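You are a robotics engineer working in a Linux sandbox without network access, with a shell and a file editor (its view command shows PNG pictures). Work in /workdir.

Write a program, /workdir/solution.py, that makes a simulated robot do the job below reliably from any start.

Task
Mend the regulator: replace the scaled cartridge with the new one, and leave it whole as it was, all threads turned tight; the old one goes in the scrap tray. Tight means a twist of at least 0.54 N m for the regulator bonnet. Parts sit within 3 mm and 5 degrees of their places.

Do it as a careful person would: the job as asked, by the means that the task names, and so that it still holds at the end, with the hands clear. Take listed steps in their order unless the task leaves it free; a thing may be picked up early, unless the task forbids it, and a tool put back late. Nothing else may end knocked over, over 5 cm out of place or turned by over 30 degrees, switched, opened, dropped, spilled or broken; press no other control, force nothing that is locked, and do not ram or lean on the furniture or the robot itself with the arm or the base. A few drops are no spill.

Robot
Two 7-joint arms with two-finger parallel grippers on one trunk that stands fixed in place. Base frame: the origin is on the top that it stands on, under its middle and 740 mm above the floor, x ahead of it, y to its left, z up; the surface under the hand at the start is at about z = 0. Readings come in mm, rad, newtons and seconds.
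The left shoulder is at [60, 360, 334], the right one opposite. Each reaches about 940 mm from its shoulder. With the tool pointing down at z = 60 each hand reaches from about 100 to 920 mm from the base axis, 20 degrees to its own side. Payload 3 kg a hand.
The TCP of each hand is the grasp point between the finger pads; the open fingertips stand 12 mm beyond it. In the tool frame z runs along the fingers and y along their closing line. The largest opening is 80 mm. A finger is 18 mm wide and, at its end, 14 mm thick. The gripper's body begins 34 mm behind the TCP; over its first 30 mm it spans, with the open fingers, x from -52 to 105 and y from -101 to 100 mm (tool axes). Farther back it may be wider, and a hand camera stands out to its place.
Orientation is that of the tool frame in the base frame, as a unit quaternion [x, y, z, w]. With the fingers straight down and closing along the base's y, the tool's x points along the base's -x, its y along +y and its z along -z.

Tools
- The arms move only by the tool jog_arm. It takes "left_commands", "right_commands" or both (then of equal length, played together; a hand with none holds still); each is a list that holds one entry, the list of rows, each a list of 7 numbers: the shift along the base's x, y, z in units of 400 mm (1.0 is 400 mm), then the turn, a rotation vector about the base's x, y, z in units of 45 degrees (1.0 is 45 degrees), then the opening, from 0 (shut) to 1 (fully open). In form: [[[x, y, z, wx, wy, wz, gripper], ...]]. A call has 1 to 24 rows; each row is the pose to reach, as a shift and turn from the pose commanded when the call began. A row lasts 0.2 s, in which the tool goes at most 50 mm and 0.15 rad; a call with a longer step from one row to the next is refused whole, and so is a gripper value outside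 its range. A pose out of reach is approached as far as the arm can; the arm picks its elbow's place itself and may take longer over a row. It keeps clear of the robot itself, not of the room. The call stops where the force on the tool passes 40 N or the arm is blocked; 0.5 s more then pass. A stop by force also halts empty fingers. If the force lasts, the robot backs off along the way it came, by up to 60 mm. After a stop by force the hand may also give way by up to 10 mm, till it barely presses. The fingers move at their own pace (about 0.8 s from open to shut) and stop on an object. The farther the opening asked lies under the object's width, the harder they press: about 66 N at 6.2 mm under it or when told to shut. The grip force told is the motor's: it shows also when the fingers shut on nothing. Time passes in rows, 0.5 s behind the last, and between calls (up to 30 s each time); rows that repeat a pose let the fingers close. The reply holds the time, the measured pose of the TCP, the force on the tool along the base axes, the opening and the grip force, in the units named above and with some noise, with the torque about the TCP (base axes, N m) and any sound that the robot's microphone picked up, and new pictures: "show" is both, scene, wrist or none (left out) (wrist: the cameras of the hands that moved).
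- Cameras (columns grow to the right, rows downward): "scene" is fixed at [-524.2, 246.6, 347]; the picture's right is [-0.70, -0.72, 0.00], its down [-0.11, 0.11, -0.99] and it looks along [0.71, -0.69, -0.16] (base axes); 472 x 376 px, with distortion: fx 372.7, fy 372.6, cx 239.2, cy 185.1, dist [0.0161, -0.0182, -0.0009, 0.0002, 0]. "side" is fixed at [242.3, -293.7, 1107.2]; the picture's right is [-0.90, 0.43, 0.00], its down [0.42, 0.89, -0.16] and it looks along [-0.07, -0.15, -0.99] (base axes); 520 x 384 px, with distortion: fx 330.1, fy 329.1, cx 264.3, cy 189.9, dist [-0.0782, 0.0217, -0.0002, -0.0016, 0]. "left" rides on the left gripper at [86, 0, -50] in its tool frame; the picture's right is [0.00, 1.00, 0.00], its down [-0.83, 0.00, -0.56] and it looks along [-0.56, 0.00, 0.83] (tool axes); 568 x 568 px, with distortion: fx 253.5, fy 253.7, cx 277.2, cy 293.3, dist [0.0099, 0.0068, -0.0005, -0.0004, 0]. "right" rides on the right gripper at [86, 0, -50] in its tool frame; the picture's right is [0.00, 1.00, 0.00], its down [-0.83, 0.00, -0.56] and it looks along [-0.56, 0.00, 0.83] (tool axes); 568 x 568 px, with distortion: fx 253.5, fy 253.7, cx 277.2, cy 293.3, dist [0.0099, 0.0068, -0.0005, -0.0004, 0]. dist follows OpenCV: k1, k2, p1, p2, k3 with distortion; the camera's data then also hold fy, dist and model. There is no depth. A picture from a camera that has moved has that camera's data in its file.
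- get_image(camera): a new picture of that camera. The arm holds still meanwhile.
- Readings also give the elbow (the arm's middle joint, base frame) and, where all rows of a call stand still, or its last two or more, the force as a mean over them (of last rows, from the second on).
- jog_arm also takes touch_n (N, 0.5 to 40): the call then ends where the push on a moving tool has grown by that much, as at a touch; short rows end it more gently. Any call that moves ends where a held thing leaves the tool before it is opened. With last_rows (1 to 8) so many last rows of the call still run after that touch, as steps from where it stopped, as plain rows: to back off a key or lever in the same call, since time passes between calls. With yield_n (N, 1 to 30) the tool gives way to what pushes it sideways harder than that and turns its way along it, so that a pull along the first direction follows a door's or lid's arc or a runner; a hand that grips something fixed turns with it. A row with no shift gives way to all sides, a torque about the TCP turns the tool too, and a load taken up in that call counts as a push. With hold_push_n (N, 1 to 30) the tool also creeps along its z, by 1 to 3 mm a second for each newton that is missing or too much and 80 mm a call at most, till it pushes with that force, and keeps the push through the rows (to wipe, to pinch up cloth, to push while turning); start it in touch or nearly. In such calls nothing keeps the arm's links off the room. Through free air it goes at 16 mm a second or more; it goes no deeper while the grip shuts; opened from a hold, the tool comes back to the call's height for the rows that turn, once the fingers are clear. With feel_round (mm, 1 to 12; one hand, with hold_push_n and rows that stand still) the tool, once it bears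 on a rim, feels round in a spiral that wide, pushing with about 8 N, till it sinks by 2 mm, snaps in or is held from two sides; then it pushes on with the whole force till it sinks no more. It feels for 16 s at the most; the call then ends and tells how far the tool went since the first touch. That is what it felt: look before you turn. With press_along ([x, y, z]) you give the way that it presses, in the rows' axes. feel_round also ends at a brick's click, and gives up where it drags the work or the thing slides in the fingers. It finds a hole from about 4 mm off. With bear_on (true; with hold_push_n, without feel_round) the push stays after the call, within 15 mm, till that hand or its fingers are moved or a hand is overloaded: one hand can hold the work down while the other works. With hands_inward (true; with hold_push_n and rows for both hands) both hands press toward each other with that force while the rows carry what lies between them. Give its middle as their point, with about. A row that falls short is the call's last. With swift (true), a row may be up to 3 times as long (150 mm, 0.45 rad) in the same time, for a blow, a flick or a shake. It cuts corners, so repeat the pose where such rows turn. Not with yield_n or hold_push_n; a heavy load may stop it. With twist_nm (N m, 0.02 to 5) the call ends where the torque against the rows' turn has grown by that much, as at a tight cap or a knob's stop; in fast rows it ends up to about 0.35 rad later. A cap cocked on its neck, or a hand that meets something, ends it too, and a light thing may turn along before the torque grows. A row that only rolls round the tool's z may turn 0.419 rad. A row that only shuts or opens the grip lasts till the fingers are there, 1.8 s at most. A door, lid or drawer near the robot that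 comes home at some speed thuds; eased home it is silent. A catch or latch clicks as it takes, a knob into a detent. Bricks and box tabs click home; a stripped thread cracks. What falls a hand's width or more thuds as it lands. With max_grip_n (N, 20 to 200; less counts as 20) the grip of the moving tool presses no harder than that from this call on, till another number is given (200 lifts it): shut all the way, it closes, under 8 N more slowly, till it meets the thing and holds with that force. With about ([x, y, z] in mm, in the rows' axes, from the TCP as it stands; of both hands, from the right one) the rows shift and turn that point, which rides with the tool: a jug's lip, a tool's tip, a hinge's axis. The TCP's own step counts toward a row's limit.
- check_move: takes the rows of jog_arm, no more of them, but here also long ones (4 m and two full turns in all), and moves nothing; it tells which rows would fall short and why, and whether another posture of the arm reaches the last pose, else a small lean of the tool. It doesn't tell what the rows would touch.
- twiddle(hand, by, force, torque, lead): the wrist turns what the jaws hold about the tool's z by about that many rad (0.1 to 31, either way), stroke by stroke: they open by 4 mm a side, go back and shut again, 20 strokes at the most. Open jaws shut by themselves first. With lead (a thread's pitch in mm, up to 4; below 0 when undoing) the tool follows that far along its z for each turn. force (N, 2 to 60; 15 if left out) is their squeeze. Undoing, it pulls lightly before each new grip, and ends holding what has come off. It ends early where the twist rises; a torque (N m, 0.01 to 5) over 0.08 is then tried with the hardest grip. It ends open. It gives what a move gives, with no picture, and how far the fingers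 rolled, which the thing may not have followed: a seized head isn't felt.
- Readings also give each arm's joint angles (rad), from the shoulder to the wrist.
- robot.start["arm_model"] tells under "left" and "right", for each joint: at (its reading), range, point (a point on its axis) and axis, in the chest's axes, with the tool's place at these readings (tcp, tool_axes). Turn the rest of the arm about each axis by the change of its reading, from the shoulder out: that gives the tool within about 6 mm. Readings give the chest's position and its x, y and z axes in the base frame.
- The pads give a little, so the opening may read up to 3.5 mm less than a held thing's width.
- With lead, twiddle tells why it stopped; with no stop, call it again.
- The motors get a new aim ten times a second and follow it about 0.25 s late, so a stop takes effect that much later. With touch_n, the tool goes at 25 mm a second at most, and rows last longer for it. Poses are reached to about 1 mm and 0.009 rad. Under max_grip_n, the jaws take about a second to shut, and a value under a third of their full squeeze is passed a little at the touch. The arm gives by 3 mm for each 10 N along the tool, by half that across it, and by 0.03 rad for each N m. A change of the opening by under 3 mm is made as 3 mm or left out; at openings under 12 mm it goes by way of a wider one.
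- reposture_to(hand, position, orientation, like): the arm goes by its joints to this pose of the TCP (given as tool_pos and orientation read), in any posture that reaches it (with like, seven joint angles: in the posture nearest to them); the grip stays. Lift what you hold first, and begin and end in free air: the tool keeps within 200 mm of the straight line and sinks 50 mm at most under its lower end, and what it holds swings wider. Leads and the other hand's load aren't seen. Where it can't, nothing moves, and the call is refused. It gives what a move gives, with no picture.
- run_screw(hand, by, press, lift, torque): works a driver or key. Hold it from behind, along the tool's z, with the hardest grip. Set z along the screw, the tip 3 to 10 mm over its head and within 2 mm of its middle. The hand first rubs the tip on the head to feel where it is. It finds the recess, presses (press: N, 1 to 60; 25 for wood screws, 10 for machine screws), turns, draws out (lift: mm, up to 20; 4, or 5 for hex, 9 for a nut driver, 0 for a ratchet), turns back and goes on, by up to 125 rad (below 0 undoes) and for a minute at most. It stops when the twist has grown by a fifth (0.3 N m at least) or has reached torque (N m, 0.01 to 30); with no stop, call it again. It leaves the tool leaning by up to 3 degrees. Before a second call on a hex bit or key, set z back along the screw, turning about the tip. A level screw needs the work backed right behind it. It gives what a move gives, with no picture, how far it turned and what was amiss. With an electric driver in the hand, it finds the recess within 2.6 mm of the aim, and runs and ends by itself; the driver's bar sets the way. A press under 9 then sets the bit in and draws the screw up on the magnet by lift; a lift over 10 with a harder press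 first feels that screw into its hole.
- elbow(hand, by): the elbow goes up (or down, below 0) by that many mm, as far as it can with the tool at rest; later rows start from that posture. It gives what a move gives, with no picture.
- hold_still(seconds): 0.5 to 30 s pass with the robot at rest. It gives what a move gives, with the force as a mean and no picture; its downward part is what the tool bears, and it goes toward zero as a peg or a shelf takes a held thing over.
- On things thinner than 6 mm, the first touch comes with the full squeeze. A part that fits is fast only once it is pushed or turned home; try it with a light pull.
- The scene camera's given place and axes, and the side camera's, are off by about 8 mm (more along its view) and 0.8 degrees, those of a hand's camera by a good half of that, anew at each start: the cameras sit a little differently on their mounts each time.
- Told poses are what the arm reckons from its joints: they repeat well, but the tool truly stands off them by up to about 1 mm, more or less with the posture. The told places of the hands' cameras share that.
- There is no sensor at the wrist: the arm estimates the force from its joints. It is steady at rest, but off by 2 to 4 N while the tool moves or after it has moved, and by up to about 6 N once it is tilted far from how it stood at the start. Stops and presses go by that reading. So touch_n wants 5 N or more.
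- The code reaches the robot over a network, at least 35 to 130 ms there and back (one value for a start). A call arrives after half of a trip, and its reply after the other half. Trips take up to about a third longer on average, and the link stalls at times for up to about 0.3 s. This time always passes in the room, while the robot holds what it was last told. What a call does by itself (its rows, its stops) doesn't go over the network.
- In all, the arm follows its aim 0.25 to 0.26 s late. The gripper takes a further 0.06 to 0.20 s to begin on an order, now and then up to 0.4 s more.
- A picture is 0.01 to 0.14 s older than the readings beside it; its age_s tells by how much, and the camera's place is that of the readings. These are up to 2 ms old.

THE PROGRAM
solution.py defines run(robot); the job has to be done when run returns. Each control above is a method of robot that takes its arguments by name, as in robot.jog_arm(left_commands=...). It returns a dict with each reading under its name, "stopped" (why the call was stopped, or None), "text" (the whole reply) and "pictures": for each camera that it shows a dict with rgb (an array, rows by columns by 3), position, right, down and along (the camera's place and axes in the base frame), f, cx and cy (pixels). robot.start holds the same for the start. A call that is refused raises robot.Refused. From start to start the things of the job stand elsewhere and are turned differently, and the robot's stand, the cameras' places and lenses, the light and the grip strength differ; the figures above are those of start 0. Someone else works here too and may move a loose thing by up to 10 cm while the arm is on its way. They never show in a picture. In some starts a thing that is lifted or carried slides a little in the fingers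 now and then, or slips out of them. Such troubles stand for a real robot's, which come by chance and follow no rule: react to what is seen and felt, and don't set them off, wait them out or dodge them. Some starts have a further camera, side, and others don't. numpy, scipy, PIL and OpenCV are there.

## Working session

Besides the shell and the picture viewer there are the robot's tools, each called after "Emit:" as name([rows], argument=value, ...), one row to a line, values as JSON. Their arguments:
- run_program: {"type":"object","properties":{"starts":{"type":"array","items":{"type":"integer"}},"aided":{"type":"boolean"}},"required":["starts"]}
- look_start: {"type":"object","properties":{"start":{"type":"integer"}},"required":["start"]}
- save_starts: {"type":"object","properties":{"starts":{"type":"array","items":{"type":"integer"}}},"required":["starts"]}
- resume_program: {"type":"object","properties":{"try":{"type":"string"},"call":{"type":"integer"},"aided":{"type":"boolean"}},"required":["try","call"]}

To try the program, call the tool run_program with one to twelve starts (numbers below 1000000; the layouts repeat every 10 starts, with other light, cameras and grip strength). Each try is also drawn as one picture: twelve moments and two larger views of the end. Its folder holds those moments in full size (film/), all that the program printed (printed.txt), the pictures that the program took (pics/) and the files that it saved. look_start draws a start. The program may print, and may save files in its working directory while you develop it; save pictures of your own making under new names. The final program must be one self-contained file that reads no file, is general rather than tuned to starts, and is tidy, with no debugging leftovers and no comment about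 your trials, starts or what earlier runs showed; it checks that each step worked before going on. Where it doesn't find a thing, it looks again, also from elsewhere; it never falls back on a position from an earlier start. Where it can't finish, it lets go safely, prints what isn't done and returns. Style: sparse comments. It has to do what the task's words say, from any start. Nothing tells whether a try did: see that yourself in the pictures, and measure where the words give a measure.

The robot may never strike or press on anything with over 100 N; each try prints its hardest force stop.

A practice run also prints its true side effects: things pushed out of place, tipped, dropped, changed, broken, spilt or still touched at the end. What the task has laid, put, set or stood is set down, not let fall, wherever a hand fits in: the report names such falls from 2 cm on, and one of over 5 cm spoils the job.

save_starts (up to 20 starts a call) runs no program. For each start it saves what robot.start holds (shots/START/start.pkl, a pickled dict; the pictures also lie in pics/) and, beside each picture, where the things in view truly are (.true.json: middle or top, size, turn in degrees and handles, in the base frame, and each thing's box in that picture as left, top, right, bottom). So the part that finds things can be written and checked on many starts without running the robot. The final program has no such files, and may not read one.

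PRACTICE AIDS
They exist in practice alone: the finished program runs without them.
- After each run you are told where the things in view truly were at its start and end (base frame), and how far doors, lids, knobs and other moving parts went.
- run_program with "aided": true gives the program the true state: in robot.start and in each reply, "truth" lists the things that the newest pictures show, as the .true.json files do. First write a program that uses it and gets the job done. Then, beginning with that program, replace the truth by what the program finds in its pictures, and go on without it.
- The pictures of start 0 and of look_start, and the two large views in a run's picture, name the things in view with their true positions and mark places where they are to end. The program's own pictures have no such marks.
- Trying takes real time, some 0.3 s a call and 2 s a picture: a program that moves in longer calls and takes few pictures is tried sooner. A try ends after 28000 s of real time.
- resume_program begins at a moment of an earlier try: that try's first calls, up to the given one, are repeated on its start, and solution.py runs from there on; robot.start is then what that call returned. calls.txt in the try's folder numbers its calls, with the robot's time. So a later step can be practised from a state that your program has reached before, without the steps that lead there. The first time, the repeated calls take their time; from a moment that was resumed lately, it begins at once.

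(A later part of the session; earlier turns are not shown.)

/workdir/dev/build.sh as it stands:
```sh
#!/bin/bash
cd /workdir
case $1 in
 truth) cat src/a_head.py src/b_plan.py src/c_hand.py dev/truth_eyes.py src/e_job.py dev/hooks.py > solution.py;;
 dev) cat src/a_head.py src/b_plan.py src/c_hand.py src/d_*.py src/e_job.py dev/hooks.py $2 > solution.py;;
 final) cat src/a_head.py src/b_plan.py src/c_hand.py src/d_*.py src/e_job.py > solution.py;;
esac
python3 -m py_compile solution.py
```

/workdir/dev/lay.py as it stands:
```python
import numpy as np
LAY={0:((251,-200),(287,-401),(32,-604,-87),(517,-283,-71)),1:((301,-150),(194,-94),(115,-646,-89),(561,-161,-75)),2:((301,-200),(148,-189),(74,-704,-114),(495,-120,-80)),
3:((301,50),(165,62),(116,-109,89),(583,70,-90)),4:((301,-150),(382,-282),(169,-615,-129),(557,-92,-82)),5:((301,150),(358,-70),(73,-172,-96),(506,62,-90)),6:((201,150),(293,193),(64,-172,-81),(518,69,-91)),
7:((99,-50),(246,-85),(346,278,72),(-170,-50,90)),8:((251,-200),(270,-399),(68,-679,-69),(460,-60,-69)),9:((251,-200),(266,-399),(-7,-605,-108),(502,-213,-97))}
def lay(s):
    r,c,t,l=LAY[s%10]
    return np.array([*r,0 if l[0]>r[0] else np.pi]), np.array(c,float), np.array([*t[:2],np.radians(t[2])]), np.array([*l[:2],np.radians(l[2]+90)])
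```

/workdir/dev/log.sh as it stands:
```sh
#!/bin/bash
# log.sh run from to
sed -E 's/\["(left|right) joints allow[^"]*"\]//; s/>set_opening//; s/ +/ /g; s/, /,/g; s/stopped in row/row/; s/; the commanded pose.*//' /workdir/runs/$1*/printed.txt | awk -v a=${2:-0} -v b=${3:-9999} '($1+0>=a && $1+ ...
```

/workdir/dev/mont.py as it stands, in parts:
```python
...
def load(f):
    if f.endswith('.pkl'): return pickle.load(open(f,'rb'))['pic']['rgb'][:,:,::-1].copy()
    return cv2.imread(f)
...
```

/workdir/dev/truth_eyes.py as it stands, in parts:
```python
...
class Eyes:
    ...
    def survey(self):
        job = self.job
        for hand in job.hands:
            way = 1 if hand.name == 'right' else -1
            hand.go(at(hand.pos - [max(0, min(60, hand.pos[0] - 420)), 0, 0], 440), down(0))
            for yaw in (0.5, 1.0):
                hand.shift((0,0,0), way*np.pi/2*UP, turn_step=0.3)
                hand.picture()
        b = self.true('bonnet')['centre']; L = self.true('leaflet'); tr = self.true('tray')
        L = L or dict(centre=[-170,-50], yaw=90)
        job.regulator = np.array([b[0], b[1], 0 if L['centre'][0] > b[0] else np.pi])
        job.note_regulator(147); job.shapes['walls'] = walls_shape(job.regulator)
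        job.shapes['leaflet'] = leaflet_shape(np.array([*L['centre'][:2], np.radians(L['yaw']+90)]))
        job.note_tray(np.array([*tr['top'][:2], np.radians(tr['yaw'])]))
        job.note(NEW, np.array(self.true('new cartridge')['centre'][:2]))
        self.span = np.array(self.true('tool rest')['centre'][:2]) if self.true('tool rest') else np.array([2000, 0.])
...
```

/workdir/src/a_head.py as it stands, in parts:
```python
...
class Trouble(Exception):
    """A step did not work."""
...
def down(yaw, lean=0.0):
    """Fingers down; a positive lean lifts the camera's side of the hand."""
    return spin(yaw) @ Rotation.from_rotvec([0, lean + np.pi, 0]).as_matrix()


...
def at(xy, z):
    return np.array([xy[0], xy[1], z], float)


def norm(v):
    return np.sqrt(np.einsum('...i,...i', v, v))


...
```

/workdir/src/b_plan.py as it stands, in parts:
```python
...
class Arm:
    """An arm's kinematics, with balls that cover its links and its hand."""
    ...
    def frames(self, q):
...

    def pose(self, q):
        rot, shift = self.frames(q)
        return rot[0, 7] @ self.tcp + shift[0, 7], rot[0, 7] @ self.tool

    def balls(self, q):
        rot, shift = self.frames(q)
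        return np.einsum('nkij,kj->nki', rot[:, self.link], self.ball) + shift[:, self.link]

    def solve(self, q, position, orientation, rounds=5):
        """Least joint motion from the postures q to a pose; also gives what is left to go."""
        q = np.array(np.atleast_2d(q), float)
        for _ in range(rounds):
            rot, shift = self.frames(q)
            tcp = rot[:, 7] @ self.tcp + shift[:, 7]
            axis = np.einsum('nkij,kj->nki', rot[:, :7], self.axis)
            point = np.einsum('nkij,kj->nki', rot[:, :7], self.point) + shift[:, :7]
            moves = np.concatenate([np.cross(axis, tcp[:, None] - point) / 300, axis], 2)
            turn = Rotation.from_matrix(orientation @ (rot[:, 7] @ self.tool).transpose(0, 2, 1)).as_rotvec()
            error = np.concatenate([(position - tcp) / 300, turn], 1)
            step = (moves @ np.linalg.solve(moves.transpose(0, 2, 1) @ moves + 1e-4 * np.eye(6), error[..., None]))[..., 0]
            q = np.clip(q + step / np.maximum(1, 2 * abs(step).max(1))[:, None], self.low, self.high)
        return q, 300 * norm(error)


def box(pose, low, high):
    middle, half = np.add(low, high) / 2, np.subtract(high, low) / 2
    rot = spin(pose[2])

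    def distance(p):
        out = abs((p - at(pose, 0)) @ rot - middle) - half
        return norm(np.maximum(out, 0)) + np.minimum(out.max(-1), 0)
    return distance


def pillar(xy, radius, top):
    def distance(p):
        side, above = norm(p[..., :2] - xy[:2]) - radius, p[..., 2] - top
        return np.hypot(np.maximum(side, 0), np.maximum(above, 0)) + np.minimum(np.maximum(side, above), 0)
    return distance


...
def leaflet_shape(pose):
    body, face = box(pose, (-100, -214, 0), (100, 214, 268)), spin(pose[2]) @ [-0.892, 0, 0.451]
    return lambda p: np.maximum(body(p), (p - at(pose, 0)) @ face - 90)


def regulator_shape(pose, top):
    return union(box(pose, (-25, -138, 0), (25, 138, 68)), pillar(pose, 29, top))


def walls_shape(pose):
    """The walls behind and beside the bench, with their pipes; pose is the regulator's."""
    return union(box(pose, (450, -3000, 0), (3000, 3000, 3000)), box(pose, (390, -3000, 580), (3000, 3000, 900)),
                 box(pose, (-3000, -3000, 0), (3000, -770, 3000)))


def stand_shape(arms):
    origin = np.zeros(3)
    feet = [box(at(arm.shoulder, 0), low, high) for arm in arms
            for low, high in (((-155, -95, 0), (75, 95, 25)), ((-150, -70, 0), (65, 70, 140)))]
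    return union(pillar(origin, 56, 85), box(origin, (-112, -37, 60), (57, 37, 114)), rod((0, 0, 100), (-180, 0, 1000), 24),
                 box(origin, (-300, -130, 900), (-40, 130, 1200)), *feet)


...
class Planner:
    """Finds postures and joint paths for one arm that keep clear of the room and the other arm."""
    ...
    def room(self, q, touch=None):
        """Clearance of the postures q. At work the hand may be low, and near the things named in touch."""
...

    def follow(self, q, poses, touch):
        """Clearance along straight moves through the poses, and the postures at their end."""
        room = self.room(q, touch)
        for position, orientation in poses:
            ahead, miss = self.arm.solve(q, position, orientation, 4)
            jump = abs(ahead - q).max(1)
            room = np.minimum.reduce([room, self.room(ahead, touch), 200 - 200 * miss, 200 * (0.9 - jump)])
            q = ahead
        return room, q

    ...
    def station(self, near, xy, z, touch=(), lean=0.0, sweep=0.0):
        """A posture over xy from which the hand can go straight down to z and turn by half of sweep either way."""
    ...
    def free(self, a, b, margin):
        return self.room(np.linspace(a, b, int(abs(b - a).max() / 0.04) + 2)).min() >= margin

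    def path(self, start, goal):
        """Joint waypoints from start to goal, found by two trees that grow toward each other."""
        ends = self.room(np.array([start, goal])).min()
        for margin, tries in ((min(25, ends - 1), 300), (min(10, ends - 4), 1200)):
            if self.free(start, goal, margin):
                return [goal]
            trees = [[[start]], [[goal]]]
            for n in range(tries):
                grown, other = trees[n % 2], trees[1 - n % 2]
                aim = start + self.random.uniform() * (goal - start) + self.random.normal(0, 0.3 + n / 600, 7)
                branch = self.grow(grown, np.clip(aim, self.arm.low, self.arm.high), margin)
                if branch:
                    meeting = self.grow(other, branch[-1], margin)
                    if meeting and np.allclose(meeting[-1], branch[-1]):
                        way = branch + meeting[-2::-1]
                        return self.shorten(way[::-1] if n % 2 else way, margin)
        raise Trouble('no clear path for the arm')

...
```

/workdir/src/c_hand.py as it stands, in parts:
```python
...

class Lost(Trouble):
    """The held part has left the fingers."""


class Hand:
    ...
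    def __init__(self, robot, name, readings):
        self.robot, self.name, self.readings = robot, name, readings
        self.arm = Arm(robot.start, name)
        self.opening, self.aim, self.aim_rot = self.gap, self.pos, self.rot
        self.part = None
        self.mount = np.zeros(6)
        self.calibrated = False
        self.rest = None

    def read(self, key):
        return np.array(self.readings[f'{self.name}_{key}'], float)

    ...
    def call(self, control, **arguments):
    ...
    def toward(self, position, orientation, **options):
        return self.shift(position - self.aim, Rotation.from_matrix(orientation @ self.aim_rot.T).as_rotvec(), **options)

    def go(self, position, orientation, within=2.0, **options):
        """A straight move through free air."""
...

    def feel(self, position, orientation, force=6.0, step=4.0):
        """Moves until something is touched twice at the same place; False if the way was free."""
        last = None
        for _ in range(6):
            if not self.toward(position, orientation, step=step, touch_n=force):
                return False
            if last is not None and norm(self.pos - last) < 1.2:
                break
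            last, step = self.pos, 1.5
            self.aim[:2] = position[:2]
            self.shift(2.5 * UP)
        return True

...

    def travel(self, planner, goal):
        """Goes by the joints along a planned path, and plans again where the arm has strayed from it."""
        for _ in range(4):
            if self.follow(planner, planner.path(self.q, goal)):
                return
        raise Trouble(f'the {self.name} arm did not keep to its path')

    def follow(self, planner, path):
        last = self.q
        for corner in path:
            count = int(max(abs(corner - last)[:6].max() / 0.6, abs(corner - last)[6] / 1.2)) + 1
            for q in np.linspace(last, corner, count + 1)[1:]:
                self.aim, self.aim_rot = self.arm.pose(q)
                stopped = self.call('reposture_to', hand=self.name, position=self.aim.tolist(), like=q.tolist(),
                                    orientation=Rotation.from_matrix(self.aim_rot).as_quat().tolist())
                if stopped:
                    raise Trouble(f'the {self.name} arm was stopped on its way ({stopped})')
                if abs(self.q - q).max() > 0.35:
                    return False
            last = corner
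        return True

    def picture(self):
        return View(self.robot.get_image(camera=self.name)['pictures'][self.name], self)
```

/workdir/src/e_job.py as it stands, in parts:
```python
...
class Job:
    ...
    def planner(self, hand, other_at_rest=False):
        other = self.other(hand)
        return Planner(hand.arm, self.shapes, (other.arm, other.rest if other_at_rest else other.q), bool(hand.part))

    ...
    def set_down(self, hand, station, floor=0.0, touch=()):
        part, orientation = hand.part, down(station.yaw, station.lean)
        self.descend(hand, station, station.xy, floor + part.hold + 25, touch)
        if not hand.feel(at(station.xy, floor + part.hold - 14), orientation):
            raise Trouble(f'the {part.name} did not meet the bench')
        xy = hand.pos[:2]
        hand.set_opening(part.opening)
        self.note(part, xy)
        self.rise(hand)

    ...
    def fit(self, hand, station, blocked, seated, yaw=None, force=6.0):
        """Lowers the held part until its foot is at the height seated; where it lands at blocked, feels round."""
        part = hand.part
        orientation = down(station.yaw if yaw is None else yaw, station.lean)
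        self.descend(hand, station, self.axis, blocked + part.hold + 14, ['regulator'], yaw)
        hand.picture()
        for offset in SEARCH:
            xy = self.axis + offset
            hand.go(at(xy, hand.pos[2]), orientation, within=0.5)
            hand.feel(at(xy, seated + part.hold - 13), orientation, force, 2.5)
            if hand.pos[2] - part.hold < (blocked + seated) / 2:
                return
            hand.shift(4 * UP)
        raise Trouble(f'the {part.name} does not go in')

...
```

```bash
cd /workdir; for s in 21 22 25 26 28 29; do python3 - <<E
import pickle,glob
f=sorted(glob.glob('runs/010_start$s/p*.pkl'))
print($s, len(f), [ (pickle.load(open(x,'rb'))['read']['left_finger_force'],pickle.load(open(x,'rb'))['read']['right_finger_force']) for x in f[8:12]])
E
done; dev/log.sh 010_start21 22 100 150 | grep -v -E "travel|PIC|swing>go" | head -48; dev/log.sh 010_start29 108 124 170
```

```text
21 24 [(68.2, 0.0), (67.7, 0.1), (0.1, 0.0), (0.0, 68.2)]
22 9 [(68.2, 0.0)]
25 12 [(0.2, 67.7), (0.1, 67.5), (0.1, 0.0), (68.5, 0.1)]
26 12 [(0.0, 67.4), (0.1, 68.5), (0.0, 0.0), (67.6, 0.0)]
28 10 [(68.0, 0.0), (67.8, 0.0)]
29 13 [(68.0, 0.0), (67.8, 0.2), (0.0, 0.0), (0.1, 67.8)]
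22 unscrew>reach_into_regulator>feel l t36 [301.1,-150.0,119.5] y156.9 F [0.9,0.3,-0.7] Tz -0.01 g 54.0 
24 unscrew>grip l t40 [301.1,-149.8,119.5] y-157.2 F [-0.5,1.6,2.9] Tz 0.07 g 33.8 [or bonnet [-0. 0. 14.] t0] 
25 unscrew l t41 [301.1,-149.8,119.4] y-157.2 F [0.2,-0.2,2.6] Tz 0.05 g 53.6 
27 unscrew>grip l t46 [300.9,-150.1,119.4] y111.0 F [-0.3,0.1,0.8] Tz 0.08 g 33.8 [or bonnet [-0. -0. 13.] t0] 
28 unscrew l t48 [300.9,-150.1,119.3] y111.0 F [0.6,0.4,0.6] Tz 0.1 g 54.0 
30 unscrew>grip l t51 [300.8,-149.9,119.4] y82.5 F [1.0,-0.8,2.5] Tz 0.08 g 33.8 [or bonnet [ 0. -0. 13.] t0] 
31 unscrew l t57 [301.4,-149.6,120.0] y-156.2 F [3.0,1.9,-1.1] Tz 0.14 g 33.8 [or bonnet [-0. 0. 14.] t0] 
32 unscrew l t59 [301.4,-149.6,120.1] y-128.6 F [3.3,-0.1,-3.9] Tz 0.09 g 33.8 [or bonnet [-1. -0. 14.] t0] 
33 unscrew l t62 [301.5,-149.4,119.1] y-128.6 F [0.5,-0.9,1.7] Tz 0.09 g 53.6 
35 unscrew>grip l t68 [300.9,-150.1,122.0] y82.7 F [-0.3,-0.1,0.4] Tz 0.06 g 33.8 [or bonnet [-0. 0. 16.] t0] 
36 unscrew l t71 [301.0,-149.6,122.8] y-128.3 F [-0.4,-1.2,-1.3] Tz 0.25 g 33.8 [or bonnet [-0. 0. 16.] t0] 
37 unscrew l t73 [301.1,-150.1,124.7] y-128.4 F [1.3,0.6,0.7] Tz 0.11 g 53.6 
39 unscrew>grip l t79 [301.0,-149.8,122.2] y82.5 F [-0.3,0.7,1.7] Tz 0.17 g 33.8 [or bonnet [ 0. -0. 15.] t0] 
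40 unscrew l t82 [300.8,-149.8,122.4] y-128.5 F [-0.4,-0.7,-2.3] Tz 0.08 g 33.8 [or bonnet [-0. 0. 14.] t0] 
41 unscrew l t84 [301.4,-150.0,123.8] y-128.5 F [-0.5,0.2,0.4] Tz 0.03 g 53.6 
43 unscrew>grip l t90 [300.8,-150.5,122.7] y82.3 F [0.8,-0.5,2.0] Tz 0.09 g 33.8 [or bonnet [-1. -0. 15.] t0] 
44 unscrew l t93 [301.4,-149.5,123.3] y-128.2 F [1.8,0.7,-2.0] Tz 0.0 g 33.8 [or bonnet [-1. 0. 14.] t0] 
45 unscrew l t94 [301.0,-149.8,124.4] y-128.7 F [0.1,-0.6,0.2] Tz 0.02 g 53.6 
47 unscrew>grip l t101 [300.8,-150.1,123.2] y82.6 F [1.6,0.8,1.6] Tz 0.05 g 33.8 [or bonnet [-0. -0. 14.] t0] 
48 unscrew l t104 [301.1,-149.8,123.9] y-128.3 F [-0.8,-2.1,-3.2] Tz 0.0 g 33.8 [or bonnet [-0. 0. 14.] t0] 
49 unscrew l t105 [301.1,-149.8,123.9] y-128.4 F [-1.3,-0.2,1.5] Tz -0.04 g 33.8 [or bonnet [-0. 0. 14.] t0] STOP row 4 (left hand): the force on the 
50 unscrew l t106 [301.1,-149.8,123.9] y-128.4 F [-0.8,-0.8,2.6] Tz -0.08 g 53.6 
52 unscrew>grip l t113 [301.0,-150.2,123.9] y82.5 F [1.0,-0.9,1.3] Tz -0.11 g 33.8 [or bonnet [-0. 0. 14.] t0] 
53 unscrew l t116 [301.0,-149.8,124.5] y-128.6 F [4.6,0.8,-2.1] Tz 0.13 g 33.8 [or bonnet [-0. 0. 14.] t0] 
54 unscrew l t117 [301.0,-149.8,124.5] y-128.3 F [2.9,-1.1,-0.3] Tz 0.15 g 33.8 [or bonnet [-0. 0. 15.] t0] STOP row 4 (left hand): the force on the t
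55 unscrew l t119 [300.3,-150.2,124.3] y-128.8 F [2.1,-0.2,0.6] Tz 0.14 g 53.6 
57 unscrew>grip l t125 [300.9,-150.0,124.2] y82.3 F [0.7,-0.4,0.8] Tz 0.09 g 33.8 [or bonnet [-0. -0. 14.] t0] 
58 unscrew l t128 [300.9,-149.7,125.1] y-128.6 F [1.9,0.9,-2.2] Tz -0.01 g 33.8 [or bonnet [-0. 0. 14.] t0] 
59 unscrew l t129 [300.9,-149.7,125.0] y-128.6 F [-0.1,0.1,0.5] Tz 0.09 g 33.8 [or bonnet [-0. 0. 14.] t0] STOP row 3 (left hand): the force on the to
60 unscrew l t131 [300.4,-150.6,124.9] y-128.7 F [0.5,-0.8,0.4] Tz 0.0 g 53.6 
62 unscrew>grip l t137 [300.8,-150.3,125.4] y82.3 F [1.4,0.1,-0.4] Tz 0.2 g 33.8 [or bonnet [-0. -0. 14.] t0] 
63 unscrew l t140 [300.9,-149.9,126.6] y-128.6 F [0.7,3.4,2.2] Tz 0.03 g 33.8 [or bonnet [-0. 0. 14.] t0] 
64 unscrew l t143 [300.7,-150.1,139.1] y-128.9 F [-0.4,0.2,-2.0] Tz -0.03 g 33.8 [or bonnet [-1. 1. 14.] t0] 
65 unscrew>swing_up>rise>go l t144 [300.7,-150.0,214.8] y-128.9 F [-0.1,1.2,-1.5] Tz 0.1 g 33.8 [or bonnet [-0. -1. 14.] t0] 
70 park>set_down>descend>go l t153 [420.6,-250.1,80.2] y32.4 F [-0.3,0.8,-1.1] Tz -0.03 g 33.8 [or bonnet [-0. -0. 14.] t0] 
71 park>set_down>feel l t155 [420.7,-250.0,54.7] y32.5 F [0.4,-0.1,-0.3] Tz 0.06 g 33.8 [or bonnet [-0. -0. 14.] t0] STOP row 9 (left hand): the force
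72 park>set_down>feel l t156 [420.6,-250.2,57.2] y32.5 F [0.5,-0.3,-0.5] Tz -0.01 g 33.8 [or bonnet [-0. -0. 13.] t0] 
73 park>set_down>feel l t158 [420.8,-250.5,54.6] y32.5 F [0.7,-0.2,-0.5] Tz 0.03 g 33.8 [or bonnet [-0. 0. 14.] t0] STOP row 5 (left hand): the force 
74 park>set_down l t159 [420.8,-250.5,54.6] y32.5 F [0.7,-0.2,-0.7] Tz 0.03 g 54.0 
75 park>set_down>rise>go l t161 [421.2,-249.9,214.9] y32.5 F [-0.7,0.8,0.9] Tz 0.13 g 54.0 
76 _spring>reach_into_regulator l t164 cpu1.9 [421.3,-249.8,214.8] y32.5 F [-0.6,0.7,0.9] Tz 0.13 g 47.9 
79 t_spring>reach_into_regulator>descend>go l t168 [300.0,-149.7,141.7] y19.8 F [0.3,0.8,1.7] Tz 0.13 g 47.9 
80 lift_spring>reach_into_regulator>feel l t171 [301.2,-150.2,110.9] y19.8 F [1.4,0.2,2.2] Tz 0.13 g 47.9 
81 lift_spring>grip l t172 [301.2,-150.2,110.9] y19.8 F [1.4,0.1,2.3] Tz 0.13 g 25.2 [or spring [ 0. 0. 12.] t0] 
82 lift_spring>rise>go l t174 [300.7,-149.7,215.4] y19.7 F [1.4,-0.5,-1.1] Tz 0.14 g 25.2 [or spring [-0. -0. 11.] t0] 
86 park>set_down>descend>go l t179 [300.8,110.0,58.1] y42.3 F [0.9,0.6,0.5] Tz 0.07 g 25.2 [or spring [-0. -0. 12.] t0] 
87 park>set_down>feel l t182 [301.6,109.5,32.8] y42.3 F [1.8,-0.8,0.5] Tz 0.04 g 25.2 [or spring [ 0. -1. 12.] t0] STOP row 9 (left hand): the force o
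88 park>set_down>feel l t183 [300.8,109.8,35.1] y42.3 F [1.3,-0.7,1.0] Tz 0.09 g 25.2 [or spring [-0. -0. 12.] t0] 
108 scrap_old>reach_into_regulator>feel r t203 [251.4,-199.7,92.7] y34.0 F [1.6,-1.2,1.1] Tz 0.15 g 54.1 ['stops so far: 1,the hardest at 40 N']
109 scrap_old>grip r t204 [251.2,-199.5,92.7] y34.1 F [0.9,0.0,1.5] Tz 0.1 g 14.7 [cartridge [-6. -0. 26.] t0] ['stops so far: 1,the hardest at 40 N']
110 scrap_old r t208 [251.2,-199.9,142.4] y34.0 F [2.0,-2.7,-1.0] Tz -0.11 g 14.7 [cartridge [-6. -1. 26.] t0] ['stops so far: 1,the hardest at 40 N']
111 scrap_old>rise>go r t210 [250.8,-200.5,214.8] y33.9 F [0.5,-0.6,-3.0] Tz -0.02 g 14.7 [cartridge [-7. -0. 26.] t0] ['stops so far: 1,the hardest at 40 N']
112 _run_module_as_main>_run_code>scrap_old>picture PIC p11
113 scrap_old>visit>travel r t212 [290.9,-208.3,278.9] y21.9 F [0.5,-1.6,-1.8] Tz -0.03 g 14.7 dev 0.01 [cartridge [-6. -0. 26.] t22] ['stops so far: 1,the hardest at 40 
114 scrap_old>visit>travel r t213 [339.5,-294.4,287.7] y-2.3 F [0.4,-1.4,0.0] Tz 0.07 g 14.7 dev 0.01 [cartridge [-6. 1. 26.] t37] ['stops so far: 1,the hardest at 40 N']
115 scrap_old>visit>travel r t215 [337.2,-426.5,232.9] y-36.6 F [2.2,-1.6,-3.4] Tz -0.03 g 14.7 dev 0.01 [cartridge [-6. 1. 26.] t44] ['stops so far: 1,the hardest at 40 
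116 scrap_old>visit>travel r t216 [242.8,-558.5,164.1] y-66.6 F [1.9,-1.7,-2.4] Tz -0.04 g 14.7 dev 0.10 [cartridge [-6. 1. 27.] t41] ['stops so far: 1,the hardest at 40 
117 scrap_old>visit>travel r t218 [68.4,-651.7,163.6] y-88.2 F [1.5,-2.0,-2.7] Tz 0.03 g 14.7 dev 0.02 [cartridge [-6. 0. 27.] t33] ['stops so far: 1,the hardest at 40 N'
118 scrap_old>visit>travel r t220 [13.6,-595.7,167.1] y-103.0 F [0.8,-2.6,-2.9] Tz -0.06 g 14.7 dev 0.03 [cartridge [-6. 1. 27.] t28] ['stops so far: 1,the hardest at 40 
119 scrap_old>visit>travel r t221 [-6.5,-605.0,215.1] y-105.1 F [1.1,0.1,-2.8] Tz -0.07 g 14.7 dev 0.04 [cartridge [-7. 1. 26.] t1] ['stops so far: 1,the hardest at 40 N'
120 _run_code>scrap_old>locate_tray>picture PIC p12
121 scrap_old>set_down>descend>go r t223 [-6.7,-604.5,82.2] y-105.1 F [0.7,0.6,-0.9] Tz 0.2 g 14.7 [cartridge [-6. 1. 27.] t0] ['stops so far: 1,the hardest at 40 N']
122 scrap_old>set_down>feel r t225 [-6.4,-605.8,58.9] y-105.1 F [-0.1,-2.2,-0.4] Tz 0.03 g 14.7 [cartridge [-6. 0. 26.] t0] STOP row 8 (right hand): the force on the tool
123 scrap_old>set_down>feel r t226 [-7.0,-605.3,61.0] y-105.1 F [1.6,-1.2,-1.8] Tz 0.09 g 14.7 [cartridge [-6. 1. 26.] t0] ['stops so far: 1,the hardest at 40 N']
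124 scrap_old>set_down>feel r t228 [-7.0,-605.9,58.8] y-105.1 F [-0.2,-1.3,-1.8] Tz 0.11 g 14.7 [cartridge [-6. 1. 26.] t0] STOP row 4 (right hand): the force on the tool
Traceback (most recent call last):
 File "solution.py",line 332,in call
 reply = getattr(self.robot,control)(**arguments)
 File "solution.py",line 809,in f
 try: r = getattr(s._r,name)(**kw)
 ~~~~~~~~~~~~~~~~~~~^^^^^^
Refused: it found no way there; nothing moved

During handling of the above exception,another exception occurred:

Traceback (most recent call last):
 File "solution.py",line 834,in run
 try: _run(Spy(robot))
 ~~~~^^^^^^^^^^^^
 File "solution.py",line 790,in run
 Job(robot).run()
 ~~~~~~~~~~~~~~^^
 File "solution.py",line 782,in run
 self.fit_new()
 ~~~~~~~~~~~~^^
 File "solution.py",line 724,in fit_new
 self.pick(hand,NEW,source)
 ~~~~~~~~~^^^^^^^^^^^^^^^^^^^
 File "solution.py",line 610,in pick
 self.visit(hand,station)
 ~~~~~~~~~~^^^^^^^^^^^^^^^
 File "solution.py",line 529,in visit
 hand.travel(self.planner(hand),station.q)
 ~~~~~~~~~~~^^^^^^^^^^^^^^^^^^^^^^^^^^^^^^^
 File "solution.py",line 410,in travel
 if self.follow(planner,planner.path(self.q,goal)):
 ~~~~~~~~~~~^^^^^^^^^^^^^^^^^^^^^^^^^^^^^^^^^^^^^
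 File "solution.py",line 420,in follow
 stopped = self.call('reposture_to',hand=self.name,position=self.aim.tolist(),like=q.tolist(),
 File "solution.py",line 334,in call
 raise Trouble(f'a move was refused ({refusal})')
<run_path>.Trouble: a move was refused (it found no way there; nothing moved)
```

```bash
cd /workdir && ls -l --time-style=full-iso runs/010_start2[1289]/{p00_start.pkl,printed.txt} | awk '{print $7,$9}'; n=$(grep -m1 "hardest" runs/010_start29/printed.txt | cut -d' ' -f1); dev/log.sh 010_start29 $((n-6)) $((n+6)) 260 | grep -v "^ \|^[A-Z<]\|^$"; grep -m2 -B1 -A1 "40 N" runs/010_start29/calls.txt | cut -c1-300; tail -3 runs/010_start2[569]/calls.txt | cut -c1-420
```

```text
14:41:01.448505396 runs/010_start21/p00_start.pkl
14:48:05.184525654 runs/010_start21/printed.txt
14:41:01.501125182 runs/010_start22/p00_start.pkl
14:42:57.716510955 runs/010_start22/printed.txt
14:40:52.356548635 runs/010_start28/p00_start.pkl
14:42:52.180510690 runs/010_start28/printed.txt
14:41:06.800505652 runs/010_start29/p00_start.pkl
14:43:51.780513539 runs/010_start29/printed.txt
84 park>visit>travel l t166 [258.8,-61.1,194.6] y-125.8 F [0.7,0.8,-2.3] Tz -0.12 g 25.0 dev 0.03 [or spring [-1. -0. 12.] t6] 
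85 park>visit>travel l t168 [251.1,60.3,215.4] y-126.1 F [0.4,0.4,-1.3] Tz 0.04 g 25.0 dev 0.01 [or spring [-0. 0. 11.] t0] 
86 _run_module_as_main>_run_code>park>picture PIC p09
87 park>set_down>descend>go l t169 [250.9,60.2,57.4] y-126.1 F [0.2,0.9,0.6] Tz 0.03 g 25.0 [or spring [-1. -1. 11.] t0] 
88 park>set_down>feel l t172 [251.2,60.1,32.8] y-126.1 F [0.3,1.2,0.2] Tz -0.1 g 25.0 [or spring [-0. -0. 12.] t0] STOP row 9 (left hand): the force on the tool changed by as much as was asked; the c 
89 park>set_down>feel l t173 [251.0,59.8,35.0] y-126.1 F [0.2,1.1,-1.1] Tz -0.12 g 25.0 [or spring [ 0. -0. 12.] t0] 
90 park>set_down>feel l t174 [250.5,60.0,32.8] y-126.1 F [1.1,0.7,-1.0] Tz 0.12 g 25.0 [or spring [-0. -0. 12.] t0] STOP row 4 (left hand): the force on the tool passed its limit at 40 N (the readings ['stops so far: 1,the hardest at 40 N']
91 park>set_down l t175 [250.5,60.0,32.8] y-126.1 F [1.1,0.7,-0.7] Tz 0.13 g 48.0 ['stops so far: 1,the hardest at 40 N']
92 park>set_down>rise>go l t177 [250.9,59.6,214.6] y-126.1 F [-1.3,0.5,-1.6] Tz -0.14 g 48.0 ['stops so far: 1,the hardest at 40 N']
93 rap_old>reach_into_regulator r t181 cpu2.1 [270.9,-687.9,439.8] y135.5 F [2.4,-1.1,-1.8] Tz 0.02 g 44.2 ['stops so far: 1,the hardest at 40 N']
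94 reach_into_regulator>visit>retire>travel l t182 [349.6,131.5,139.3] y-119.8 F [-2.6,-1.8,-2.2] Tz -0.04 g 48.0 dev 0.02 ['stops so far: 1,the hardest at 40 N']
95 reach_into_regulator>visit>retire>travel l t184 [468.6,245.6,148.7] y-107.1 F [-2.4,-1.2,-1.0] Tz -0.25 g 48.0 dev 0.03 ['stops so far: 1,the hardest at 40 N']
96 reach_into_regulator>visit>retire>travel l t186 [479.9,451.3,227.1] y-95.4 F [-0.5,-1.4,0.0] Tz -0.48 g 48.0 dev 0.01 ['stops so far: 1,the hardest at 40 N']tail: option used in invalid context -- 3
```

```bash
cd /workdir && for s in 25 26 29; do tail -n 2 runs/010_start$s/calls.txt | cut -c1-420; done
```

```text
110 216.7 s reposture_to
111 218.4 s reposture_to
108 221.3 s reposture_to
109 223.7 s reposture_to
127 236.6 s jog_arm
128 238.3 s reposture_to
```

```bash
cd /workdir && cat > dev/t_dbg.py <<'E'
import sys, pickle, time, numpy as np
exec(open('/workdir/src/a_head.py').read()+open('/workdir/src/b_plan.py').read())
sys.path.insert(0,'/workdir/dev')
from lay import lay
np.set_printoptions(precision=2, suppress=True, linewidth=200)
def why(P,q,touch=None):
    arm=P.arm; balls=arm.balls(q)[0]; out={}
    for n,s in P.shapes.items():
        d=s(balls)-arm.radius; d=np.where(P.used&(arm.link>1)&~((arm.link==7)&(n in (touch or ()))),d,999); i=d.argmin(); out[n]=(round(d[i]),int(arm.link[i]))
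    c,r=P.others; d=(norm(balls[:,None]-c)-r).min(1)-arm.radius; i=d.argmin(); out['other']=(round(d[i]),int(arm.link[i]))
    a,b=arm.pairs; d=np.where(P.used[b],norm(balls[a]-balls[b])-arm.radius[a]-arm.radius[b],999); i=d.argmin(); out['own']=(round(d[i]),int(arm.link[a[i]]),int(arm.link[b[i]]))
    out['lim']=round(250*np.minimum(q-arm.low,arm.high-q).min())
    return {k:v for k,v in out.items() if (v if k=='lim' else v[0])<70}
def setup(s):
    st = pickle.load(open(f'/workdir/shots/{s%20}/start.pkl','rb'))
    arms = {h: Arm(st,h) for h in ('left','right')}
    reg,c,tray,leaf=lay(s)
    shapes = dict(stand=stand_shape(arms.values()), walls=walls_shape(reg), regulator=regulator_shape(reg,94), leaflet=leaflet_shape(leaf), tray=box(tray,(-66,-51,0),(66,51,26)), new=pillar(np.array(c),20,56))
    return arms, shapes
if __name__=='__main__':
    arms, shapes = setup(28); shapes['bonnet']=pillar(np.array([132,-120.]),27,82)
    r=pickle.load(open('/workdir/runs/010_start28/p09.pkl','rb'))['read']
    q=np.array(r['left_joint angles']); P=Planner(arms['left'],shapes,(arms['right'],np.array(r['right_joint angles'])),True)
    R=Rotation.from_quat(r['left_orientation']).as_matrix()
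    for z in np.linspace(215,33,6):
        q,m=arms['left'].solve(q,at((191,60),z),R,4); print(z,q,m,P.room(q,()),why(P,q[0]))
    for hold in (33,55):
        S=P.station(q[0],(191,60),hold,[]); print(S)
E
python3 dev/t_dbg.py
```

```text
215.0 [[ 0.5  -0.64  0.75  2.88  0.57  0.85  0.92]] [0.] [39.46] {'lim': 39}
178.6 [[ 0.48 -0.52  0.82  2.91  0.6   0.69  0.92]] [0.] [31.96] {'stand': (64, 5), 'lim': 32}
142.2 [[ 0.41 -0.36  0.9   2.93  0.59  0.52  0.94]] [0.] [27.73] {'stand': (58, 5), 'lim': 28}
105.80000000000001 [[ 0.26 -0.17  1.03  2.94  0.46  0.32  1.03]] [0.] [25.33] {'stand': (47, 7), 'lim': 25}
69.4 [[ 0.33  0.09  0.72  2.92 -0.4   0.16  1.62]] [1.68] [28.82] {'stand': (29, 7), 'regulator': (51, 7), 'own': (59, 1, 5), 'lim': 29}
33.0 [[ 0.62  0.27  0.31  2.82 -0.97  0.1   2.06]] [0.01] [4.76] {'stand': (28, 7), 'regulator': (28, 7), 'bonnet': (69, 7), 'lim': 5}
Station(q=array([ 0.59, -0.6 ,  0.66,  2.88,  0.49,  0.82,  1.11]), xy=array([191.,  60.]), yaw=np.float64(0.3135000742373836), lean=0.0, sweep=0.0, room=np.float64(24.379417937193782))
Station(q=array([-1.18,  0.73,  2.24,  2.86, -0.72,  0.93,  0.91]), xy=array([191.,  60.]), yaw=np.float64(-0.7759130895205922), lean=0.0, sweep=0.0, room=np.float64(32.62256159259458))
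```

```bash
cd /workdir && python3 - <<'E'
p='src/b_plan.py'; s=open(p).read()
old=s[s.index("    def solve(self"):s.index("def box(")]
new='''    def motion(self, q):
        """The tool's pose, and its motion by each joint with 300 mm counted as one rad."""
        rot, shift = self.frames(q)
        tcp = rot[:, 7] @ self.tcp + shift[:, 7]
        axis = np.einsum('nkij,kj->nki', rot[:, :7], self.axis)
        point = np.einsum('nkij,kj->nki', rot[:, :7], self.point) + shift[:, :7]
        return tcp, rot[:, 7] @ self.tool, np.concatenate([np.cross(axis, tcp[:, None] - point) / 300, axis], 2)

    def agility(self, q):
        return np.linalg.svd(self.motion(q)[2], compute_uv=False)[:, -1]

    def solve(self, q, position, orientation, rounds):
        """Least joint motion from the postures q to a pose; also gives what was left to go."""
        q = np.array(np.atleast_2d(q), float)
        for _ in range(rounds):
            tcp, tool, moves = self.motion(q)
            turn = Rotation.from_matrix(orientation @ tool.transpose(0, 2, 1)).as_rotvec()
            error = np.concatenate([(position - tcp) / 300, turn], 1)
            step = (moves @ np.linalg.solve(moves.transpose(0, 2, 1) @ moves + 1e-4 * np.eye(6), error[..., None]))[..., 0]
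            q = np.clip(q + step / np.maximum(1, 2 * abs(step).max(1))[:, None], self.low, self.high)
        return q, 300 * norm(error)


'''
s=s.replace(old,new)
s=s.replace('''    def pose(self, q):
        rot, shift = self.frames(q)
        return rot[0, 7] @ self.tcp + shift[0, 7], rot[0, 7] @ self.tool
''','''    def pose(self, q):
        tcp, tool, _ = self.motion(q)
        return tcp[0], tool[0]
''')
open(p,'w').write(s)
E
cat > /tmp/t.py <<'E'
exec(open('/workdir/dev/t_dbg.py').read().split("if __name__")[0])
arms, shapes = setup(28)
for q in [[0.5,-0.64,0.75,2.88,0.57,0.85,0.92],[0.41,-0.36,0.9,2.93,0.59,0.52,0.94],[0.26,-0.17,1.03,2.94,0.46,0.32,1.03],[0.33,0.09,0.72,2.92,-0.4,0.16,1.62],[0.62,0.27,0.31,2.82,-0.97,0.1,2.06],[0.38,0.42,0.92,2.02,-0.43,0.9,-0.32],[0.27,0.42,1.32,2.23,-0.54,0.88,0.07],[0.87,1.42,1.52,0.68,-1.43,1.66,0.86]]:
    print(q, arms['left'].agility(np.array(q)))
q0=np.array([0.38,0.42,0.92,2.02,-0.43,0.9,-0.32])
for s,h,o,xy,z,touch,lean in [(0,'right','left',(251,-200),91,['regulator'],.25),(0,'right','left',(251,-200),91,['regulator'],-.35),(0,'right','left',(287,-401),53,['new'],.35),(8,'right','left',(270,-399),53,['new'],.45),(5,'left','right',(73,-172),57,['tray'],0),(3,'left','right',(300,50),33,['regulator'],0),(3,'right','left',(300,50),33,['regulator'],0)]:
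    arms,shapes=setup(s); P=Planner(arms[h],shapes,(arms[o],np.array([-0.6,-0.5,0,2.2,0,1.4,-0.6])))
    S=P.station(q0,xy,z,touch,lean); q=S.q; a=[]
    for zz in np.linspace(215,z,5):
        q,_=arms[h].solve(q,at(xy,zz),down(S.yaw,lean),5); a.append(arms[h].agility(q)[0])
    print(s,h,xy,lean,round(S.room),S.q,q[0],np.array(a))
E
python3 /tmp/t.py
```

```text
[0.5, -0.64, 0.75, 2.88, 0.57, 0.85, 0.92] [0.45]
[0.41, -0.36, 0.9, 2.93, 0.59, 0.52, 0.94] [0.3]
[0.26, -0.17, 1.03, 2.94, 0.46, 0.32, 1.03] [0.16]
[0.33, 0.09, 0.72, 2.92, -0.4, 0.16, 1.62] [0.08]
[0.62, 0.27, 0.31, 2.82, -0.97, 0.1, 2.06] [0.11]
[0.38, 0.42, 0.92, 2.02, -0.43, 0.9, -0.32] [0.38]
[0.27, 0.42, 1.32, 2.23, -0.54, 0.88, 0.07] [0.3]
[0.87, 1.42, 1.52, 0.68, -1.43, 1.66, 0.86] [0.11]
0 right (251, -200) 0.25 25 [-0.28 -1.09  1.04  2.89  0.81  1.45 -0.54] [-0.51 -0.81  1.55  2.93  1.15  1.03 -0.62] [0.45 0.42 0.39 0.35 0.32]
0 right (251, -200) -0.35 34 [-0.32 -0.94  0.99  2.85  0.74  1.45 -3.42] [-0.62 -0.59  1.5   2.9   0.97  0.98 -3.48] [0.44 0.41 0.37 0.32 0.27]
0 right (287, -401) 0.35 35 [-1.48 -1.57  1.2   2.84  1.02  1.97 -0.6 ] [-1.47 -1.51  1.8   2.88  1.59  1.75 -0.58] [0.47 0.44 0.42 0.41 0.41]
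8 right (270, -399) 0.45 29 [-1.45 -1.33  1.13  2.87  0.92  1.87 -0.38] [-1.62 -1.19  1.77  2.89  1.45  1.55 -0.47] [0.46 0.43 0.41 0.4  0.41]
5 left (73, -172) 0 15 [ 0.27  0.42  1.32  2.23 -0.54  0.88  0.05] [ 0.66  0.69  0.83  2.2  -0.91  0.64  0.28] [0.3  0.36 0.42 0.43 0.41]
3 left (300, 50) 0 31 [ 0.42 -0.32  0.52  2.71  0.23  0.72 -0.27] [ 0.46  0.34  0.31  2.67 -0.62  0.18  0.37] [0.41 0.33 0.22 0.18 0.18]
3 right (300, 50) 0 31 [ 0.3  -0.06  0.74  2.45  0.06  0.73 -0.05] [ 0.49  0.49  0.45  2.41 -0.64  0.35  0.45] [0.33 0.29 0.29 0.3  0.29]
```

```bash
cd /workdir && python3 - <<'E'
p='src/b_plan.py'; s=open(p).read()
s=s.replace("room = np.minimum.reduce([room, self.room(ahead, touch), 200 - 200 * miss, 200 * (0.9 - jump)])",
"room = np.minimum.reduce([room, self.room(ahead, touch), 200 - 200 * miss, 200 * (0.9 - jump),\n                                      250 * (self.arm.agility(ahead) - 0.07)])")
s=s.replace("for margin, tries in ((min(25, ends - 1), 300), (min(10, ends - 4), 1200)):","for margin, tries in ((min(32, ends - 1), 150), (min(20, ends - 3), 300), (min(8, ends - 6), 1000)):")
open(p,'w').write(s)
p='src/c_hand.py'; s=open(p).read()
s=s.replace("self.opening, self.aim, self.aim_rot = self.gap, self.pos, self.rot","self.opening, self.aim, self.aim_rot = min(self.gap, 80), self.pos, self.rot")
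old=s[s.index("    def travel(self"):s.index("    def picture(")]
new='''    def travel(self, planner, goal):
        """Goes by the joints along a planned path, and plans again where the arm has strayed from it."""
        for _ in range(5):
            last = self.q
            for corner in planner.path(last, goal):
                count = int(max(abs(corner - last)[:6].max() / 0.6, abs(corner - last)[6] / 1.2)) + 1
                if not all(self.step(planner, q) for q in np.linspace(last, corner, count + 1)[1:]):
                    break
                last = corner
            if norm(self.pos - self.arm.pose(goal)[0]) < 5 and abs(self.q - goal).max() < 0.7:
                return
        raise Trouble(f'the {self.name} arm did not keep to its path')

    def step(self, planner, q):
        position, orientation = self.arm.pose(q)
        try:
            stopped = self.call('reposture_to', hand=self.name, position=position.tolist(), like=q.tolist(),
                                orientation=Rotation.from_matrix(orientation).as_quat().tolist())
        except Refusal:
            # Close to the robot itself only plain moves are taken.
            poses = [self.arm.pose(between) for between in np.linspace(self.q, q, 4)[1:]]
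            if planner.follow(self.q, poses, None, -1)[0][0] < -5:
                raise
            for pose in poses:
                self.go(*pose)
        else:
            if stopped:
                raise Trouble(f'the {self.name} arm was stopped on its way ({stopped})')
            self.aim, self.aim_rot = position, orientation
        return abs(self.q - q).max() < 0.35

'''
s=s.replace(old,new)
s=s.replace("raise Trouble(f'a move was refused ({refusal})')","raise Refusal(f'a move was refused ({refusal})')")
s=s.replace('''class Lost(Trouble):''','''class Refusal(Trouble):
    """The robot did not take a call."""


class Lost(Trouble):''')
s=s.replace('''    def feel(self, position, orientation, force=6.0, step=4.0):
        """Moves until something is touched twice at the same place; False if the way was free."""
        last = None
        for _ in range(6):
            if not self.toward(position, orientation, step=step, touch_n=force):
                return False
            if last is not None and norm(self.pos - last) < 1.2:
                break
            last, step = self.pos, 1.5
''','''    def feel(self, position, orientation, force=6.0, step=4.0, expected=np.inf):
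        """Goes down until it touches at the expected height, or twice at another; False if the way was free."""
        for _ in range(6):
            if not self.toward(position, orientation, step=step, touch_n=force):
                return False
            if abs(self.pos[2] - expected) < 1.8:
                break
            expected, step = self.pos[2], 1.5
''')
open(p,'w').write(s)
p='src/b_plan.py'; s=open(p).read()
s=s.replace("def follow(self, q, poses, touch):","def follow(self, q, poses, touch, agility=0.07):").replace("(self.arm.agility(ahead) - 0.07)","(self.arm.agility(ahead) - agility)")
open(p,'w').write(s)
p='src/e_job.py'; s=open(p).read()
s=s.replace("if not hand.feel(at(station.xy, floor + part.hold - 14), orientation):","if not hand.feel(at(station.xy, floor + part.hold - 14), orientation, step=3, expected=floor + part.hold):")
s=s.replace("orientation, force, 2.5)","orientation, force, 2.5, seated + part.hold)")
open(p,'w').write(s)
p='dev/truth_eyes.py'; s=open(p).read()
s=s.replace("tr['top'][:2]","tr.get('top', tr.get('centre'))[:2]")
open(p,'w').write(s)
E
cat > dev/hooks.py <<'E'

# ---------------- development hooks ----------------
import pickle as _pk, time as _tm, traceback as _tb, inspect as _in
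np.set_printoptions(precision=2, suppress=True, linewidth=220)
SEEN = {}
_LOG = open('log.txt', 'w', buffering=1)
_print = print
EVENTS = []
def log(*a): _print(*a, file=_LOG)
def event(*a): log('!!', *a); EVENTS.append(' '.join(map(str, a))[:170])
def print(*a): event('PRINT', *a)
class Spy:
    def __init__(s, robot):
        s._r = robot; s.start = robot.start; s.Refused = robot.Refused; s.n = 0; s.k = 0; s.last = dict(robot.start); s.t0 = _tm.process_time(); s.held = {}
        s.see(robot.start)
        _pk.dump(robot.start, open('p00.pkl', 'wb'))
    def see(s, r):
        t = r.get('truth') or []
        for x in (t['things'] if isinstance(t, dict) else t):
            if x['name'] == 'scrap tray' and 'top' not in x: continue
            old = SEEN.get(x['name']); c = np.array(x.get('centre', x.get('top')))
            near = min(norm(c - s.last[h+'_tool_pos']) for h in ('left', 'right'))
            if old and near > 45 and x['name'] not in s.held and norm(c - old.get('centre', old.get('top'))) > 3 and old.get('near', 99) > 45:
                event(s.n, 'MOVED', x['name'], old.get('centre', old.get('top')), c, x.get('tilt'))
            SEEN[x['name']] = {**x, 'near': near, 'n': s.n}
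    def __getattr__(s, name):
        def f(**kw):
            s.n += 1
            who = '>'.join(fr.function for fr in reversed(_in.stack(0)[1:10]) if fr.function not in ('call', 'jog', 'run', 'shift', 'toward', '<module>', 'f', '_run', 'main', 'step', 'attempt', '<genexpr>', '<lambda>', '_run_code', '_run_module_as_main', 'set_opening', 'picture'))
            cpu = _tm.process_time() - s.t0
            try: r = getattr(s._r, name)(**kw)
            except Exception as e:
                s.n -= 1; s.t0 = _tm.process_time()
                event(s.n, who[-30:], 'REFUSED', e); log('    ', kw.get('hand'), s.last.get(kw.get('hand', '')+'_joint angles'), np.round(kw.get('like', []), 3).tolist()); raise
            s.t0 = _tm.process_time()
            if name == 'get_image':
                s.k += 1; s.see(r)
                _pk.dump({'pic': r['pictures'][kw['camera']], 'cam': kw['camera'], 'read': {k: v for k, v in s.last.items() if k not in ('pictures', 'truth')}, 'truth': r.get('truth'), 'seen': SEEN, 'who': who}, open('p%02d.pkl' % s.k, 'wb'))
                log(s.n, who[-40:], 'PIC p%02d' % s.k, 'cpu%.1f' % cpu if cpu > 1 else ''); return r
            s.last.update(r); s.see(r)
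            h = kw.get('hand') or ('left' if 'left_commands' in kw else 'right')
            R = Rotation.from_quat(r[h+'_orientation']).as_matrix()
            extra = [x for x in r['text'].split('\n') if x and not x.startswith(('left_', 'right_', 'chest', 'clock', 'left joints', 'right joints', 'stops so far', 'stopped'))]
            dev = 'dev %.2f' % abs(np.array(r[h+'_joint angles']) - kw['like']).max() if 'like' in kw else ''
            held, now = '', {}
            if r[h+'_finger_force'] > 10:
                for k, t in SEEN.items():
                    if 'centre' in t and ('cartridge' in k or 'regulator' in k) and t['n'] == s.n:
                        d = np.array(t['centre']) - r[h+'_tool_pos']
                        if norm(d) < 36 and abs(t['size'][0] - {0: 40, 1: 24, 2: 54}[int(np.searchsorted([20, 29], r[h+'_finger_gap']))]) < 3:
                            held += '[%s %s t%s]' % (k[-6:], np.round(d @ R, 0), t.get('tilt')); now[k] = d @ R
                            if k in s.held and norm(now[k] - s.held[k]) > 2.2 and 'screw' not in who: event(s.n, who[-25:], 'SLID', k, s.held[k], now[k], 't', t.get('tilt'))
            s.held = now
            stop = str(r['stopped'] or '')
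            if stop and 'as much as was asked' not in stop and 'by the amount asked' not in stop: event(s.n, who[-25:], stop[:130])
            if extra: event(s.n, who[-25:], extra)
            log(s.n, who[-40:], h[0], 't%.0f' % r['clock'], 'cpu%.1f' % cpu if cpu > 1 else '', r[h+'_tool_pos'], 'y%.1f' % np.degrees(np.arctan2(-R[0,1], R[1,1])), 'F', r[h+'_force'], 'T', r[h+'_ft_torque'][2], 'g', r[h+'_finger_gap'], dev, held, 'STOP' if stop else '')
            return r
        return f
_run = run
def run(robot):
    try: _run(Spy(robot))
    except Exception as e: log(_tb.format_exc()); event('EXC', repr(e), [f.name for f in _tb.extract_tb(e.__traceback__)][-5:])
    for e in EVENTS[-6:]: _print(e)
E
cat > dev/log.sh <<'E'
#!/bin/bash
sed -E 's/ +/ /g; s/, /,/g' /workdir/runs/$1*/log.txt | awk -v a=${2:-0} -v b=${3:-9999} '{if ($1+0>0) n=$1+0} n>=a && n<=b' | cut -c1-${4:-190}
E
dev/build.sh truth
```

```text
(no output)
```

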